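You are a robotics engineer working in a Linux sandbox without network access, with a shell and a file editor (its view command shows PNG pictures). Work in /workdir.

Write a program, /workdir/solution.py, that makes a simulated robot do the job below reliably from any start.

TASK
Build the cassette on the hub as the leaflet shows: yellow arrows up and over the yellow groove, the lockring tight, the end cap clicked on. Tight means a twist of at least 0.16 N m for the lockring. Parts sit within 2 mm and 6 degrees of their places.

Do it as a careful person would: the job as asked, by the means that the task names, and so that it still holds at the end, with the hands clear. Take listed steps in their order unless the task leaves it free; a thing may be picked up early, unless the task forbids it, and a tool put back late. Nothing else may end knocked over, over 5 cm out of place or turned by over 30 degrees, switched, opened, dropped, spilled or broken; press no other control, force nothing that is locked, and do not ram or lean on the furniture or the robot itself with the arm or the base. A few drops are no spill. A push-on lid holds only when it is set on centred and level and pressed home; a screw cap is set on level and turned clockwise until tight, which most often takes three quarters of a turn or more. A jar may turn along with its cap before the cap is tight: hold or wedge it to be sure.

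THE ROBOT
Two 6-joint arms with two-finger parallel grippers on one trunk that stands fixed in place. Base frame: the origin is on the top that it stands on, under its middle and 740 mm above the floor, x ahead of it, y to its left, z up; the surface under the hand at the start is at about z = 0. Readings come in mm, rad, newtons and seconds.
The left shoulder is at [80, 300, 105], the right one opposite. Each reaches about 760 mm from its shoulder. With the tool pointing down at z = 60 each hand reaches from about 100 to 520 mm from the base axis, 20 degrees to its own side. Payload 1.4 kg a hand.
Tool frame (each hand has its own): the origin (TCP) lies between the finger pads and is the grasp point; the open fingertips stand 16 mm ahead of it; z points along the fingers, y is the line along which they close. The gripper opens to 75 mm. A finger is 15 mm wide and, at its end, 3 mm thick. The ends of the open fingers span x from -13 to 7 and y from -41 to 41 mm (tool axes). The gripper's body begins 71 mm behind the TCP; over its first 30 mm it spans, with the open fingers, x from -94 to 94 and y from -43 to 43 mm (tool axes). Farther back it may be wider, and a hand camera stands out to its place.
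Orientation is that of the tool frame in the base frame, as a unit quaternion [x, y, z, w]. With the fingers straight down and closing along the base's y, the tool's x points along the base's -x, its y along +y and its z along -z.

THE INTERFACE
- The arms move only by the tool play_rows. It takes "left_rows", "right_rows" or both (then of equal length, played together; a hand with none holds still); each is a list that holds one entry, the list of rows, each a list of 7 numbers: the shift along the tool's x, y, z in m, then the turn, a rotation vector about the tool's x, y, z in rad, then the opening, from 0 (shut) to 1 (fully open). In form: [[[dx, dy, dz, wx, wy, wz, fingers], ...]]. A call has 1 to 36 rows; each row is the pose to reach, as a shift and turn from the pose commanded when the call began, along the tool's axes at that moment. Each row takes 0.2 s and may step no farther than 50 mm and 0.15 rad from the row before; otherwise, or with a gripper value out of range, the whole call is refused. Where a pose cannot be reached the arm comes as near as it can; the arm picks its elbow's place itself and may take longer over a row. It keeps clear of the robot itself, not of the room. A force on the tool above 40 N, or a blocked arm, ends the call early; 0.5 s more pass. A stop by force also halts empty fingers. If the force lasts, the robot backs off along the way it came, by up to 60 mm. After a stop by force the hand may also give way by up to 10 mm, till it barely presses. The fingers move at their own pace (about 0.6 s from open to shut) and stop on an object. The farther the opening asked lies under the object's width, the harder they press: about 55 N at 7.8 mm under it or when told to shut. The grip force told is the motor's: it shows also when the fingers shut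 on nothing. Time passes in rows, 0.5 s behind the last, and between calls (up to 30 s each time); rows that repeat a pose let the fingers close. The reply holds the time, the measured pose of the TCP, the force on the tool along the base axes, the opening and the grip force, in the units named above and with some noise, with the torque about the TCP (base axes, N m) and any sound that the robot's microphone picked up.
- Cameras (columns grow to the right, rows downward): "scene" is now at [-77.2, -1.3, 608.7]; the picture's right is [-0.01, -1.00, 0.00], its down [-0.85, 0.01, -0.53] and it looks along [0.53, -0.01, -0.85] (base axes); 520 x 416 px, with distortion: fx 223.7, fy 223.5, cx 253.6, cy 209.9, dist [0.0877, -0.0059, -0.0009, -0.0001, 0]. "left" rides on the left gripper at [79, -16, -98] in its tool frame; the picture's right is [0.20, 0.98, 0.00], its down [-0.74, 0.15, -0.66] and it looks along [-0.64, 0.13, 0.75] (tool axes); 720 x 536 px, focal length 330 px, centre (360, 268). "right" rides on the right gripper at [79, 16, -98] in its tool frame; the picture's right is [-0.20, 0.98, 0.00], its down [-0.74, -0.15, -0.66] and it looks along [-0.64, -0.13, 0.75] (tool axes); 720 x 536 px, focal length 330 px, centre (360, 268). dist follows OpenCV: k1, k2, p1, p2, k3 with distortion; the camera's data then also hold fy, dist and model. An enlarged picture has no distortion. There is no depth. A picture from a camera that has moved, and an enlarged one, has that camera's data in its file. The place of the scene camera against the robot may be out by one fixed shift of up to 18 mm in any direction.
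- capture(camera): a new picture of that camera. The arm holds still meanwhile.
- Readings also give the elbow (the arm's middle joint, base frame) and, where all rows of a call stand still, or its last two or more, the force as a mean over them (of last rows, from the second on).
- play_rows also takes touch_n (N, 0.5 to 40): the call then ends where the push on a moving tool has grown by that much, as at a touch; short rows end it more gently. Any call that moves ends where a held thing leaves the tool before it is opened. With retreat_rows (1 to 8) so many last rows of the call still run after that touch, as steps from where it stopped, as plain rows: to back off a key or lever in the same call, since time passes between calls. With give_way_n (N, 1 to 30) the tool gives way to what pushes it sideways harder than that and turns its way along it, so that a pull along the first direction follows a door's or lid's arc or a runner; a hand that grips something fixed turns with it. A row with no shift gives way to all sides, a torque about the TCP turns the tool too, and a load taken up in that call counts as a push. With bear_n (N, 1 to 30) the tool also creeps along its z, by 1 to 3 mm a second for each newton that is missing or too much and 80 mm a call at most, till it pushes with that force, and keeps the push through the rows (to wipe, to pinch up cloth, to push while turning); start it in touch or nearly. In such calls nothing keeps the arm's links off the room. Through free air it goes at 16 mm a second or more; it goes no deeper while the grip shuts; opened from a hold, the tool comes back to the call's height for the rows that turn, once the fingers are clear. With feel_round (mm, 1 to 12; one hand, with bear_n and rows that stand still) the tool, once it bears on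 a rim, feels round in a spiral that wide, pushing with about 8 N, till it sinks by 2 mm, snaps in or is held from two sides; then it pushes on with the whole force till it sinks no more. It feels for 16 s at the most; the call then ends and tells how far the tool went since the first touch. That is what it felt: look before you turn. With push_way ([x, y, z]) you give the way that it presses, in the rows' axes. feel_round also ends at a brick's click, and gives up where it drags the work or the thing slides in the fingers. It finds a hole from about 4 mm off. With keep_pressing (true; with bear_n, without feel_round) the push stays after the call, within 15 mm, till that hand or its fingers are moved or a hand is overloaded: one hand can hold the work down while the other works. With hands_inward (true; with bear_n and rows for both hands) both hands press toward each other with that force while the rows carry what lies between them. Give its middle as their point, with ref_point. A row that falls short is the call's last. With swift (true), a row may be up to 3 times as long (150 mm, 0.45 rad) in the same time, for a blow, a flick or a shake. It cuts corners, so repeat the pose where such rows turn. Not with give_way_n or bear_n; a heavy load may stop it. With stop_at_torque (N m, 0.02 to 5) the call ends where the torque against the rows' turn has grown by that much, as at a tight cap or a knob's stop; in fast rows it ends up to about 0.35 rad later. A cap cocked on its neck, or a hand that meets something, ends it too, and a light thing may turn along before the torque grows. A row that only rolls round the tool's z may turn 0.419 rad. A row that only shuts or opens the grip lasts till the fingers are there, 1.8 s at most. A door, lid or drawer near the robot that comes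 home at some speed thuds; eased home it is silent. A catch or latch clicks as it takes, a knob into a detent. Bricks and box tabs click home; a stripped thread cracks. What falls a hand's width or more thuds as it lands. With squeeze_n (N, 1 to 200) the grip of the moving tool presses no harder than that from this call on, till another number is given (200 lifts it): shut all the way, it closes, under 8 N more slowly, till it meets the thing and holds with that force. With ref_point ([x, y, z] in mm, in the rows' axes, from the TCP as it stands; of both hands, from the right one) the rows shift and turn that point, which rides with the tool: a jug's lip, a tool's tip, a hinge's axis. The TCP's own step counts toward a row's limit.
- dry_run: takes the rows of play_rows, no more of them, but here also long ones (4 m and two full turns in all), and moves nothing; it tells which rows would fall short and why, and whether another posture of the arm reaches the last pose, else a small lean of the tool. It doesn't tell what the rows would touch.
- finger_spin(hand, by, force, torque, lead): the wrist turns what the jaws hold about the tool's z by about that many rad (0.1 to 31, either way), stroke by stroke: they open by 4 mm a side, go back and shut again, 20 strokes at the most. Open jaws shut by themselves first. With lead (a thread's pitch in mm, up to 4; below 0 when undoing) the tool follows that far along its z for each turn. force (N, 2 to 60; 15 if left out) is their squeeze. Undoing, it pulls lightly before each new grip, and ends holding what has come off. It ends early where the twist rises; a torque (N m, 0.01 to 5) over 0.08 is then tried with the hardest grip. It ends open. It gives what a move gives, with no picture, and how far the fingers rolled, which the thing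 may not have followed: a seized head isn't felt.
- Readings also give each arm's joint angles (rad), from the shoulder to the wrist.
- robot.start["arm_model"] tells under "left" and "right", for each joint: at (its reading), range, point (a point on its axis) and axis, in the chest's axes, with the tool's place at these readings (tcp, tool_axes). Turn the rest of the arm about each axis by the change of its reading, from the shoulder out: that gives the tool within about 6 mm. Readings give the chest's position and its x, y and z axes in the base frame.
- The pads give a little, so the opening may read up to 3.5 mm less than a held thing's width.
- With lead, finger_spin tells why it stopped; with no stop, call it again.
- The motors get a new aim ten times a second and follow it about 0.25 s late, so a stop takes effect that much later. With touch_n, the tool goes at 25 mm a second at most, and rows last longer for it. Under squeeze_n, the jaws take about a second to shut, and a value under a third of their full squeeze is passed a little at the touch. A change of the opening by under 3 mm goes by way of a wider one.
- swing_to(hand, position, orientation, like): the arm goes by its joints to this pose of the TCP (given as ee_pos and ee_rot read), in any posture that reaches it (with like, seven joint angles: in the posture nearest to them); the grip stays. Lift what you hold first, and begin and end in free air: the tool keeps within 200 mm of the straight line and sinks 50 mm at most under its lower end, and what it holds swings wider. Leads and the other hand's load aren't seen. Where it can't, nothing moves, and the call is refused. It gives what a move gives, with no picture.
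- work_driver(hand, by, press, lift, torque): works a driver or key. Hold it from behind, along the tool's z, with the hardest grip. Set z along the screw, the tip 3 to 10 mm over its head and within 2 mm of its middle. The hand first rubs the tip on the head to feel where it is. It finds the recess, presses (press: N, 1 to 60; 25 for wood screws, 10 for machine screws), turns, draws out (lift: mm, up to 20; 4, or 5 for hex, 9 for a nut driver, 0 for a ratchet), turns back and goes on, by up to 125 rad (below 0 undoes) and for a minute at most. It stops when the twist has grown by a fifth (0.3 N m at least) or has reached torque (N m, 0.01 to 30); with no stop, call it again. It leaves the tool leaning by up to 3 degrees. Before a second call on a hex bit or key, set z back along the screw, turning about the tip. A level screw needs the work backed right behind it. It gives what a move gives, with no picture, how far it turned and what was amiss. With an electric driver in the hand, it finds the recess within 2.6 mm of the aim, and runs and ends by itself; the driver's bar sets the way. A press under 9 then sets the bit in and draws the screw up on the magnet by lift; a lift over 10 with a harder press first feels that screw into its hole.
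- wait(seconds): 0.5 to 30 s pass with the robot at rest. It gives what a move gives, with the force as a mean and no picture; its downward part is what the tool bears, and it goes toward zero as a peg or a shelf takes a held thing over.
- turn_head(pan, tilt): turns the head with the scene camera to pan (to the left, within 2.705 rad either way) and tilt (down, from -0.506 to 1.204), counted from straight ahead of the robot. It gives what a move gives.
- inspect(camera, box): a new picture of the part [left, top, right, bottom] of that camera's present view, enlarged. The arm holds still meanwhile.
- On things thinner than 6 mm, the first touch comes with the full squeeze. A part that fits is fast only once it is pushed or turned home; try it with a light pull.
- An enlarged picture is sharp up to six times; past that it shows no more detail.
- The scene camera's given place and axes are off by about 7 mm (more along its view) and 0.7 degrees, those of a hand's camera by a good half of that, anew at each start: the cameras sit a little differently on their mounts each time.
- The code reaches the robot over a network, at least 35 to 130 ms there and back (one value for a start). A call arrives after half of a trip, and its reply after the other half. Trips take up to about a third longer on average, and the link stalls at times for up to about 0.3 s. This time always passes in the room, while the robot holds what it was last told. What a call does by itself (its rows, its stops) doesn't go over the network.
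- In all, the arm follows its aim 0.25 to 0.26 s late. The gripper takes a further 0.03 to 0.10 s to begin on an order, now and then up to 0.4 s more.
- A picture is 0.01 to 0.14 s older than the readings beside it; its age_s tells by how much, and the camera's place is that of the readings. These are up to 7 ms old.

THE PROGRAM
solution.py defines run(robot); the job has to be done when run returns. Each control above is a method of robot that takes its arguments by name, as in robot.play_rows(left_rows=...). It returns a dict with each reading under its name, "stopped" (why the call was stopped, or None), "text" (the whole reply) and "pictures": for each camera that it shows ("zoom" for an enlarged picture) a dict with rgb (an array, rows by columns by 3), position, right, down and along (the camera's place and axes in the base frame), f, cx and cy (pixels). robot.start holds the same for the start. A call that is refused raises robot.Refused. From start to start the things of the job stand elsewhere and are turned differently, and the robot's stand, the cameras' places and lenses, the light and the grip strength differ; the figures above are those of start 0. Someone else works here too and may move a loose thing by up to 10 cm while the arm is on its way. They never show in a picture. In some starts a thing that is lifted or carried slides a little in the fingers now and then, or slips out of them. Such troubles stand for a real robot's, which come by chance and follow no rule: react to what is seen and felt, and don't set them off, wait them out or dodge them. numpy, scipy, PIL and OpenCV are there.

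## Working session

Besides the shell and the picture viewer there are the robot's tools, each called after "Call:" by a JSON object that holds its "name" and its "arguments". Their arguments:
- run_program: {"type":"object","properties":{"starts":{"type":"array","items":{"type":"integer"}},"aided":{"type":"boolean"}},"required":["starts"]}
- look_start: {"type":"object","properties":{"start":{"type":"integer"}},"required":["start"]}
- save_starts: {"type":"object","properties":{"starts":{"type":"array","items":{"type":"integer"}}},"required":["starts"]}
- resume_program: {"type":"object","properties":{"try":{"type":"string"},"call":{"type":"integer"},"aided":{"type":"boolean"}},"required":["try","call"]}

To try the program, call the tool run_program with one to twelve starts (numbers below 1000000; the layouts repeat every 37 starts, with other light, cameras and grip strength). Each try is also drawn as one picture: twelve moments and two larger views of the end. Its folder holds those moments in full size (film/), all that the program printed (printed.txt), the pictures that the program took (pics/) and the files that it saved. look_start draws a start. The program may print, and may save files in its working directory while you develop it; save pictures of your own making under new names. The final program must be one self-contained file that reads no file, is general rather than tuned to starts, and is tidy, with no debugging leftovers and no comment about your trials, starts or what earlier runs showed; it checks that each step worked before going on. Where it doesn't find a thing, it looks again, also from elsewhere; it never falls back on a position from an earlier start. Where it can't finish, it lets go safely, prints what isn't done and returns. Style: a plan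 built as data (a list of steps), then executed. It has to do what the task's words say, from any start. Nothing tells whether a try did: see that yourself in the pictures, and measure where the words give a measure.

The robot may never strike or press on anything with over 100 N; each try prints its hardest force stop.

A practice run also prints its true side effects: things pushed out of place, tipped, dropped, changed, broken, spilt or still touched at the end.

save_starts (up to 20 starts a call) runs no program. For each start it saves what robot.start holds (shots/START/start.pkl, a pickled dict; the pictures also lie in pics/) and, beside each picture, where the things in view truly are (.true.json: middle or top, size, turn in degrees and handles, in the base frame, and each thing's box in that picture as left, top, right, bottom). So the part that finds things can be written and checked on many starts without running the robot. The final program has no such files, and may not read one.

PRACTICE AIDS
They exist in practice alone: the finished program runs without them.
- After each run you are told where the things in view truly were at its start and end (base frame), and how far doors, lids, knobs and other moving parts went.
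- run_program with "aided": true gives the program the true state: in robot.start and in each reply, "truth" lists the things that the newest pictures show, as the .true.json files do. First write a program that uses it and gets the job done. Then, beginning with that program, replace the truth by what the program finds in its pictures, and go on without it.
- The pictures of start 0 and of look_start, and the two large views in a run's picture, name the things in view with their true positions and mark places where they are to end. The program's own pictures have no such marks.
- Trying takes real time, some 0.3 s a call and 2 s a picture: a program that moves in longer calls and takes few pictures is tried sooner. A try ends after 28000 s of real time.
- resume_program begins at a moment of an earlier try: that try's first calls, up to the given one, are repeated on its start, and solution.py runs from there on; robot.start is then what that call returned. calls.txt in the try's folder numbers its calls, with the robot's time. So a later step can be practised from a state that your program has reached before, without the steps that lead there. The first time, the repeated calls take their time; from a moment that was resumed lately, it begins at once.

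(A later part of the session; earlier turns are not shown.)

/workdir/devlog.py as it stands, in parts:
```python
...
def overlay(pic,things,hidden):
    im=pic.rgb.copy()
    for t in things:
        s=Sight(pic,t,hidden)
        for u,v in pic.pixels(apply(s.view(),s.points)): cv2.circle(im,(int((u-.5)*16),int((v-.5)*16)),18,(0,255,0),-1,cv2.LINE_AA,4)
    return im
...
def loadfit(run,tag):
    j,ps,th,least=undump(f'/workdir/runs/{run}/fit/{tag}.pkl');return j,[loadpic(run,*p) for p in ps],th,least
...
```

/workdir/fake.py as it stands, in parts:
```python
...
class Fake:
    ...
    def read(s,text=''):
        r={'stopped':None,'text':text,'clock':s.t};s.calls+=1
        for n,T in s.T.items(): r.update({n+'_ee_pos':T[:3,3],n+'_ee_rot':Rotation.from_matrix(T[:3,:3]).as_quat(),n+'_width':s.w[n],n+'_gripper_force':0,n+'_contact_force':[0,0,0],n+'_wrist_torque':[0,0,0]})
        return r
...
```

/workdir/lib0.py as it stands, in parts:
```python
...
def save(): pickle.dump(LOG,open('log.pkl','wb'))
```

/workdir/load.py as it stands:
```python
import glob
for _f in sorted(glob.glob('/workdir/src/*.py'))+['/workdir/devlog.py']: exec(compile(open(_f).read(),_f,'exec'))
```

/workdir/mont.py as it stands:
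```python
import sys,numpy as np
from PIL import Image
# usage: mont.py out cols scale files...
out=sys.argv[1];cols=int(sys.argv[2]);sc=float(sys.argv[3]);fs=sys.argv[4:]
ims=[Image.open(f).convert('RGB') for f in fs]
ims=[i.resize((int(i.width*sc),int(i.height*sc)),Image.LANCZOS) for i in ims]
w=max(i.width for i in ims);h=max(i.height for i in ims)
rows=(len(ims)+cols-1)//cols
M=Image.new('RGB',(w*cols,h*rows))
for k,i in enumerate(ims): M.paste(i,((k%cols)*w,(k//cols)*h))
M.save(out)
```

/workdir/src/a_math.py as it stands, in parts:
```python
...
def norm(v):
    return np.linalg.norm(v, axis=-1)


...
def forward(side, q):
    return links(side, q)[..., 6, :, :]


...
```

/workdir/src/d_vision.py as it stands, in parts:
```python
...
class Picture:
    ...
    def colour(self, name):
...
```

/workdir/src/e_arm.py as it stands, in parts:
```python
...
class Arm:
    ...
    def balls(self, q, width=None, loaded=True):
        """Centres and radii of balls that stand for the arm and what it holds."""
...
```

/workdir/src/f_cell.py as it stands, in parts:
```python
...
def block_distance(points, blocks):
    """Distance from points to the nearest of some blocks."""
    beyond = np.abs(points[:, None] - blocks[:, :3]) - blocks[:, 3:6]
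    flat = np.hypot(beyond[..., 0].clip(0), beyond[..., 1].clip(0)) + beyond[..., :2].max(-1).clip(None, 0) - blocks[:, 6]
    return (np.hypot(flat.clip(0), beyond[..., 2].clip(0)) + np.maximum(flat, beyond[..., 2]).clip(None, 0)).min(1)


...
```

```bash
cd /workdir; head -44 runs/022_start22/dev.txt | cut -c1-170 | grep -v "   play"; ls runs/022_start22/fit | head -12; python mont.py pics/m.png 2 1 $(ls runs/022_start22/fit/00*.jpg | sed -n '5,7p') runs/022_start22/fit/0091.jpg
```

```text
3 fit ['rightx2.4'] OK right fin q0.83 d2.2/0.2 t0.2
5 fit ['rightx2.4'] OK right fin q0.82 d0.0/0.1 t0.0
9 fit ['leftx2.3'] OK left fing q0.81 d7.4/0.4 t0.1
11 fit ['leftx2.3'] OK left fing q0.84 d0.1/0.1 t0.0
17 fit ['scenex2.7'] OK freehub q0.64 d4.8/0.2 tray q0.28 d6.8/5.6 t0.7
17 fit ['scenex2.6'] OK hub q0.69 d12.2/0.4 freehub q0.62 d11.8/0.4 rack q0.78 d10.3/0.4 t1.0
17 fit ['scenex2.0'] OK hub q0.71 d0.4/0.2 freehub q0.63 d0.7/0.2 leaflet q0.86 d9.7/0.8 t0.3
19 fit ['rightx1.0'] OK hub q0.56 d32.7/3.1 freehub q0.59 d25.7/3.1 rack q0.73 d36.4/3.1 t1.2
21 fit ['rightx1.0'] REJECTED hub q0.63 d0.0/0.0 freehub q0.57 d0.0/0.0 tray q0.12 d0.0/0.0 t0.7
23 fit ['rightx1.0'] OK hub q0.54 d2.2/0.2 freehub q0.61 d2.0/0.2 rack q0.80 d2.0/0.2 t0.3
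24 fit ['rightx2.5'] OK freehub q0.54 d0.7/0.1 hub q0.57 d0.7/0.1 t0.1
26 fit ['rightx1.0'] OK hub q0.72 d5.2/0.8 freehub q0.65 d3.4/0.8 rack q0.79 d5.5/0.8 t0.3
27 fit ['rightx3.2'] OK freehub q0.55 d0.1/0.0 hub q0.46 d0.1/0.0 t0.2
31 fit ['leftx1.0'] OK hub q0.57 d9.1/1.4 freehub q0.58 d6.3/1.4 tray q0.21 d7.6/1.4 rack q0.74 d10.7/1.4 t0.5
33 fit ['leftx1.0'] OK hub q0.69 d6.8/0.7 rack q0.68 d5.1/0.7 t0.3
35 fit ['leftx1.0'] OK hub q0.67 d3.7/0.6 freehub q0.57 d2.6/0.6 tray q0.28 d5.6/0.6 rack q0.74 d2.9/0.6 t0.2
36 fit ['leftx3.6'] OK freehub q0.53 d0.3/0.1 hub q0.49 d0.3/0.1 t0.1
38 fit ['leftx1.0'] OK hub q0.63 d1.9/0.1 freehub q0.57 d1.8/0.1 tray q0.32 d2.2/0.1 rack q0.71 d1.9/0.1 t0.3
39 fit ['leftx3.1'] OK freehub q0.54 d0.1/0.1 hub q0.47 d0.2/0.1 t0.1
41 right off [ 0.19 -0.12 -0.13 -2.44 -0.18  1.45] sag [ 0.    0.03  0.04 -0.18 -0.44  0.  ] rest [ 0.    0.    0.    0.    0.01 -0.01] sd [0.32 0.28 0.9  0.56 0.31 0.4 ]
41 left off [-0.35 -0.29  1.59 -2.72  0.45 -0.72] sag [ 0.   -0.04  0.18  0.19 -0.19  0.  ] rest [-0.  0.  0. -0. -0.  0.] sd [0.16 0.85 1.01 0.73 0.33 0.34]
41 hub [ 259.83 -376.9     1.84] [0.   0.02 0.5 ]
41 freehub [ 259.9  -376.83  143.24] [-0.    0.03  0.5 ]
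41 tray [ 268.25 -652.99    1.82] [ 0.    0.02 -0.3 ]
41 rack [ 242.95 -161.95    1.86] [0.   0.02 0.48]
41 leaflet [ 429.64 -342.71    1.78] [ -0.32 -58.98  -0.57]
41 CHECKPOINT
41 ===== lockring
0003.jpg
0003.pkl
0005.jpg
0005.pkl
0009.jpg
0009.pkl
0011.jpg
0011.pkl
0015.jpg
0015.pkl
0016.jpg
0016.pkl
```

```bash
cd /workdir; cat > t.py <<'E'
exec(open('load.py').read())
class Job(Finding): pass
j,ps,th,least=loadfit('022_start22','0015');p=ps[0]
a=overlay(p,th,j.hidden);g=(np.dstack([p.colour('grey')]*3)*255).astype(np.uint8)
Image.fromarray(np.hstack([p.rgb,a,g])).save('pics/m.png');print(j.scene.gains)
E
python t.py
```

```text
[1.   0.99 0.9 ]
```

View /workdir/pics/m.png

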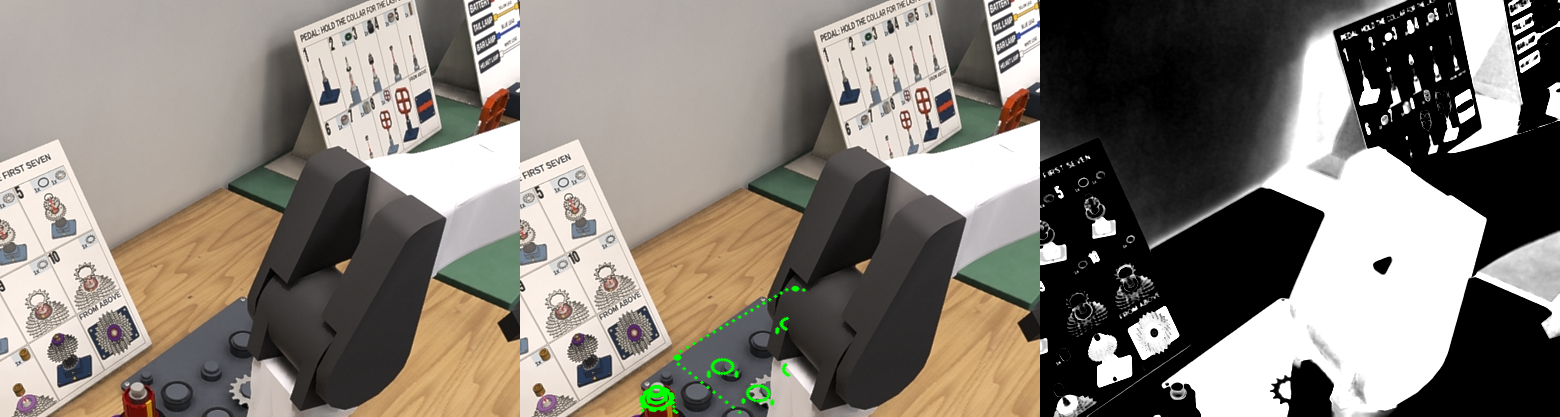

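```bash
cd /workdir; cat sub.py load.py build.py fake.py f1.py; grep -h "STOPPED\|text:" runs/0*/dev.txt | cut -d' ' -f2- | sed 's/[0-9.-]\+/N/g' | sort | uniq -c | sort -rn | head -20; grep -c "<< seated False" runs/022*/dev.txt; python - <<'E'
import pickle
c=pickle.load(open('/workdir/runs/022_start1/calls.pkl','rb'))
print([x for x in c if x[1]=='play_rows'][100][3]['text'])
E
```

```text
def sub(f,*pairs):
    s=open(f).read()
    for a,b in zip(pairs[::2],pairs[1::2]):
        assert s.count(a)==1,(f,a,s.count(a));s=s.replace(a,b)
    open(f,'w').write(s)
def swap(f,a,b,new):
    s=open(f).read();i=s.index(a);k=s.index(b,i) if b else len(s);open(f,'w').write(s[:i]+new+s[k:])
import glob
for _f in sorted(glob.glob('/workdir/src/*.py'))+['/workdir/devlog.py']: exec(compile(open(_f).read(),_f,'exec'))
import sys,glob
s=''.join(open(f).read() for f in sorted(glob.glob('/workdir/src/*.py')))
for f in sys.argv[1:]: s+='\n\n'+open(f).read()
open('/workdir/solution.py','w').write(s)
# kinematic stand-in for the robot: catches crashes and planning failures offline
exec(open('load.py').read())
class Fake:
    class Refused(Exception): pass
    def __init__(s,j):
        s.j=j;s.start=None;s.T={a.name:forward(a.side,a.tool.q) for a in j.arms};s.w={a.name:a.width for a in j.arms};s.least={'left':0,'right':0};s.t=0;s.calls=0;s.npic=0
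    def read(s,text=''):
        r={'stopped':None,'text':text,'clock':s.t};s.calls+=1
        for n,T in s.T.items(): r.update({n+'_ee_pos':T[:3,3],n+'_ee_rot':Rotation.from_matrix(T[:3,:3]).as_quat(),n+'_width':s.w[n],n+'_gripper_force':0,n+'_contact_force':[0,0,0],n+'_wrist_torque':[0,0,0]})
        return r
    def play_rows(s,**a):
        for n in s.T:
            if n+'_rows' in a:
                rows=np.array(a[n+'_rows'][0]);assert 1<=len(rows)<=36
                P=[np.eye(4)]+[frame(r[:3]*1000,r[3:6]) for r in rows]
                for p,q in zip(P,P[1:]):
                    o=offset(p,q)
                    if norm(o[:3])>50 or norm(o[3:])>0.15: raise Exception('row too long %s'%o)
                s.T[n]=s.T[n]@P[-1];o=rows[-1,6]*75
                if o>s.least[n]: s.least[n]=0 if o>0 else s.least[n]
                s.w[n]=max(o,s.least[n]);s.t+=0.2*len(rows)+0.6
        return s.read('click')
    def swing_to(s,hand,position,orientation,like): s.T[hand]=pose_of(position,orientation);return s.read()
    def wait(s,seconds): return s.read()
def fakejob(Job,dx,dy,ck='runs/014_start0/ck37.pkl'):
    global SPY
    j=undump(ck);j.__class__=Job;reshape(j)
    for t in j.fixtures+[j.leaflet]:
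        if t.parent.parent is j.table: t.parent.value=shift(dx,dy,0)@t.parent.value
    f=Fake(j);j.robot=spy(f);j.quality={t:0.6 for t in j.things}
    class P: pass
    def pic(camera,point=None,radius=None):
        if point is not None: camera.box(point,radius)
        f.npic+=1;f.t+=0.3;p=P();p.camera=camera;return p
    j.picture=pic;j.fit=lambda *a,**k:True;j.tinted=lambda *a:True;j.read_arrow=lambda *a:True
    for a in j.arms:
        def lean(forces,point,q=None,a=a):
            F=np.asarray(forces,float);return inverse(a.side,shifts(*(F*(0.3,0.3,1.5)).T)@forward(a.side,a.aim))[0]-a.aim
        a.lean=lean
    g=j.grasp
    def grasp(arm,part,grip):
        fi=arm.fingers_to
        def ft(o,**k):
            f.least[arm.name]=grip.width-1;return fi(o,**k)
        arm.fingers_to=ft
        try: return g(arm,part,grip)
        finally: del arm.fingers_to
    j.grasp=grasp
    return j,f
LOGF=open('/tmp/fake.txt','w')
SHIFTS=((0,0),(0,-250),(0,-300),(0,-350),(-50,-350),(-100,-350),(-150,-350))
exec(open('fake.py').read())
import traceback
class Job(Finding): pass
ORDER='25 s1 23 s2 21 s3 19 s4 17 s5 15 s6 14 s7 13 12 11'.split()
_route=Cell.route
def route(self,arm,goal,width,ignore=()):
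    t=time.time()
    try: r=_route(self,arm,goal,width,ignore)
    except Trouble:
        e=np.array([arm.tool.true(),goal]);print('  NOROUTE',arm.name,[f.name for f in traceback.extract_stack()[1:-1] if f.name!='g'],e.round(2).tolist(),forward(arm.side,e)[:,:3,3].round().tolist(),self.clearance(arm,e,width,ignore),self.clearance(arm,e,width,ignore,[]),'other',self.other(arm).tool.q,round(time.time()-t,1));raise
    if time.time()-t>2: print('  slow route',arm.name,round(time.time()-t,1))
    return r
Cell.route=route
for dx,dy in [SHIFTS[int(a)] for a in sys.argv[1:]] or SHIFTS:
    j,f=fakejob(Job,dx,dy);t=time.time()
    for k,(post,yaw) in ON_TRAY.items(): j.parts[k].value=shift(*post,24)@rz(yaw)
    try:
        k='study';j.study('14','13','12','11');j.study('25','23','21','19','17','15')
        for k in ORDER: j.mount(k)
    except Trouble as e: print('TROUBLE',e)
    print(dx,dy,k,'sim',round(f.t),'calls',f.calls,'pics',f.npic,'real',round(time.time()-t),flush=True)
     17   text: left joints allow a turn about the tool's z of: [N, N]
     16   text: right joints allow a turn about the tool's z of: [N, N]
      5   text: right hand out of reach, approached as far as the arm can: row N (row N: the arm would meet the robot's body; short by N mm and N rad)
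      1   text: right hand out of reach, approached as far as the arm can: row N (row N: the arm can't take that pose from this posture; short by N mm and N rad)
runs/022_start0/dev.txt:0
runs/022_start1/dev.txt:0
runs/022_start12/dev.txt:2
runs/022_start15/dev.txt:0
runs/022_start22/dev.txt:0
runs/022_start6/dev.txt:0
clock: 323.8
left_ee_pos: [397.9, 4.1, 174.4]
left_ee_rot: [0.059, 0.9, -0.43, -0.047]
left_contact_force: [2.1, -0.6, 0.2]
left_mean force: [2.46, -0.55, 0.4]
left_wrist_torque: [0.03, 0.01, -0.04]
left_width: 8.2
left_gripper_force: 0.0
left_joint angles: [0.408, 0.595, 0.0, 1.117, 1.147, 0.71, 0.408]
left_elbow: [214.0, 232.9, 323.8]
right_ee_pos: [344.6, -38.3, 127.3]
right_ee_rot: [-0.248, 0.945, 0.063, 0.201]
right_contact_force: [1.8, 0.4, 1.2]
right_mean force: [0.86, 1.02, 1.2]
right_wrist_torque: [0.03, -0.03, 0.01]
right_width: 52.5
right_gripper_force: 0.1
right_joint angles: [0.752, 0.215, 0.0, 1.59, 0.92, 1.649, 0.222]
right_elbow: [116.1, -248.0, 363.2]
right joints allow a turn about the tool's z of: [1.92, -2.269]
chest position: [0.0, -0.1, 104.9]
chest axes: [[1.0, 0.0, 0.0], [0.0, 1.0, 0.0], [0.0, 0.0, 1.0]]
head pan, tilt: [-0.127, 0.902]
```

```bash
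cd /workdir; grep -B3 -A3 "<< seated False" runs/022_start12/dev.txt | cut -c1-170; grep -h -i "stop" runs/0*/printed.txt runs/0*/calls.txt | cut -c1-260 | sort | uniq | head -8; grep -l "would meet the robot" runs/*/dev.txt; grep -h -B2 -A2 "would meet the robot" runs/022*/dev.txt | cut -c1-220 | head -20
```

```text
206    play r 4 lag [ 0.25  0.58 -0.44  0.46  0.2   0.2 ] F [ 0.1  0.8 -3.8] w 52.5 g 0.1  
206 >> seated spacer 2 left t 351.0
207 fit ['leftx3.8'] REJECTED spacer 2 q0.15 d0.0/0.0 freehub q0.10 d0.0/0.0 t0.1
207 << seated False
207 >> seated spacer 2 right t 351.0
208 fit ['rightx4.5'] OK spacer 2 q0.47 d1.2/0.4 freehub q0.44 d1.0/0.4 t0.2
208 << seated True
--
579    play r 4 lag [-0.25  0.32 -0.2   0.09 -0.31 -0.19] F [-1.4  1.2 -2.8] w 52.8 g 0.0  
579 >> seated spacer 7 left t 897.6
580 fit ['leftx4.3'] REJECTED spacer 7 q0.34 d0.0/0.0 freehub q0.49 d0.0/0.0 t0.1
580 << seated False
580 >> seated spacer 7 right t 897.6
581 fit ['rightx4.7'] OK spacer 7 q0.50 d1.4/0.4 freehub q0.37 d1.2/0.4 t0.1
581 << seated True
 cmd [ 330. -210.   60.] err [ -3.5 132.1  85.1] rot [24.87 -3.12 10.3 ] f [1.6 0.  2.8] w 75.0 stopped in row 4 (right hand): the force on the tool passed its limit at 48 N (the readings are from after the stop); the commanded pose is now the measured one
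dict_keys(['stopped', 'text', 'clock', 'left_ee_pos', 'left_ee_rot', 'left_contact_force', 'left_wrist_torque', 'left_width', 'left_gripper_force', 'left_joint angles', 'left_elbow', 'right_ee_pos', 'right_ee_rot', 'right_contact_force', 'right_wrist_torque', 
runs/022_start12/dev.txt
297    play r 5 lag [ 0.17  0.22  0.3  -0.4   0.27  0.37] F [ 1.1 -0.7  1.8] w 21.6 g 0.1  
298 fit ['rightx2.9'] OK 19-tooth  q0.44 d0.3/0.0 rack q0.52 d0.2/0.1 t0.2
299   text: right hand out of reach, approached as far as the arm can: row 1 (row 1: the arm would meet the robot's body; short by 3.0 mm and 0.0 rad)
299    play r 3 lag [ 1.21  1.71  2.17 -4.16  0.83  1.55] F [ 1.7 -0.3  1.1] w 21.6 g 0.1  
301   text: right hand out of reach, approached as far as the arm can: row 1 (row 1: the arm would meet the robot's body; short by 5.0 mm and 0.0 rad)
301    play r 1 lag [ 0.54  0.86  1.13 -1.95  0.39  0.67] F [ 0.9 -1.2  0.9] w 21.6 g 0.1  
303   text: right hand out of reach, approached as far as the arm can: row 1 (row 1: the arm would meet the robot's body; short by 4.0 mm and 0.0 rad)
303    play r 1 lag [ 0.33  0.78  0.76 -1.3   0.21  0.36] F [-0.4 -1.   3.4] w 21.6 g 0.1  
305   text: right hand out of reach, approached as far as the arm can: row 1 (row 1: the arm would meet the robot's body; short by 3.0 mm and 0.0 rad)
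305    play r 1 lag [ 0.44  0.55  0.66 -0.93  0.5   0.6 ] F [0.9 0.1 1.1] w 21.6 g 0.0  
307    play r 2 lag [ 0.06  0.01 -0.    0.   -0.01 -0.11] F [ 0.9  0.4 -0.1] w 0.5 g 59.3 {'squeeze_n': 200} 
--
446 >> take right 15-tooth sprocket  t 708.6
447    play l 36 lag [ 0.56  0.17  0.07 -0.34  0.7   0.13] F [0.6 0.8 1.5] w 8.6 g 0.2  
448   text: right hand out of reach, approached as far as the arm can: row 23 (row 23: the arm would meet the robot's body; short by 6.0 mm and 0.087 rad)
448    play r 24 lag [ 4.26 -0.45  1.64 -0.22 -0.57 -2.39] F [1.  1.  0.6] w 21.6 g 0.2  
450    play r 1 lag [ 0.56  0.22  0.03 -0.26 -0.    0.18] F [1.9 0.  0.8] w 21.6 g 0.1  
```

```bash
cd /workdir; cat > t.py <<'E'
exec(open('load.py').read())
class Job(Finding): pass
L=pickle.load(open('runs/022_start12/lag.pkl','rb'))
j,ps,th,least=loadfit('022_start12','0298');a=j.right
for n,side,a0,q0,aims,q1,*_ in L:
    if n in(297,299,303,305,448,450):
        for nm,q in(('aim',aims[-1] if n!=448 else aims[22]),('got',q1)):
            c,r,l=a.balls(q,21,False)
            post=block_distance(c[l>0],np.array(j.things[0].shape.bulk))-r[l>0]
            base=norm(c[l>3,None]-c[None,l<2])-r[l>3,None]-r[l<2]
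            print(n,nm,q,forward(1,q)[:3,3],'post',post.min().round(1),l[l>0][post.argmin()],c[l>0][post.argmin()],'base',base.min().round(1))
E
python t.py
```

```text
297 aim [ 0.99 -0.63  2.41  0.98  1.33 -0.5 ] [ 135.85 -146.81   88.35] post 118.3 6.0 [ 113.46 -127.15  160.12] base -6.2
297 got [ 0.99 -0.63  2.41  0.99  1.32 -0.5 ] [ 135.7 -147.    90.2] post 119.3 6.0 [ 113.2  -127.73  162.05] base -5.2
299 aim [ 1.02 -0.6   2.44  0.91  1.34 -0.47] [ 137.35 -138.5    77.4 ] post 109.6 6.0 [ 114.76 -118.9   149.14] base -9.5
299 got [ 1.   -0.63  2.41  0.98  1.32 -0.5 ] [ 135.7 -145.4   89.9] post 118.0 6.0 [ 113.1  -126.22  161.75] base -5.2
303 aim [ 1.01 -0.61  2.43  0.93  1.33 -0.48] [ 136.92 -140.38   82.9 ] post 112.8 6.0 [ 114.22 -121.29  154.74] base -7.5
303 got [ 1.   -0.63  2.41  0.96  1.33 -0.49] [ 136.5 -142.2   87.9] post 115.8 6.0 [ 113.62 -123.53  159.79] base -6.0
305 aim [ 1.01 -0.61  2.43  0.93  1.33 -0.48] [ 137.04 -139.83   82.31] post 112.3 6.0 [ 114.29 -120.81  154.14] base -7.8
305 got [ 1.   -0.62  2.42  0.95  1.32 -0.49] [ 137.  -140.5   86.6] post 114.7 6.0 [ 114.11 -122.2   158.58] base -6.0
448 aim [ 0.8  -0.64  2.31  1.42  1.5  -0.72] [ 135.45 -246.71  109.75] post 168.3 6.0 [ 115.21 -179.28  198.46] base 10.4
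448 got [ 0.74 -0.64  2.28  1.43  1.51 -0.69] [ 141.  -249.5  114.9] post 176.3 6.0 [ 125.92 -180.7   203.58] base 14.7
450 aim [ 0.81 -0.65  2.31  1.42  1.5  -0.73] [ 134.21 -246.16  108.61] post 166.4 6.0 [ 112.58 -179.1   197.26] base 9.3
450 got [ 0.8  -0.65  2.31  1.43  1.5  -0.74] [ 134.2 -247.6  109.1] post 167.8 6.0 [ 112.99 -180.4   197.75] base 8.6
```

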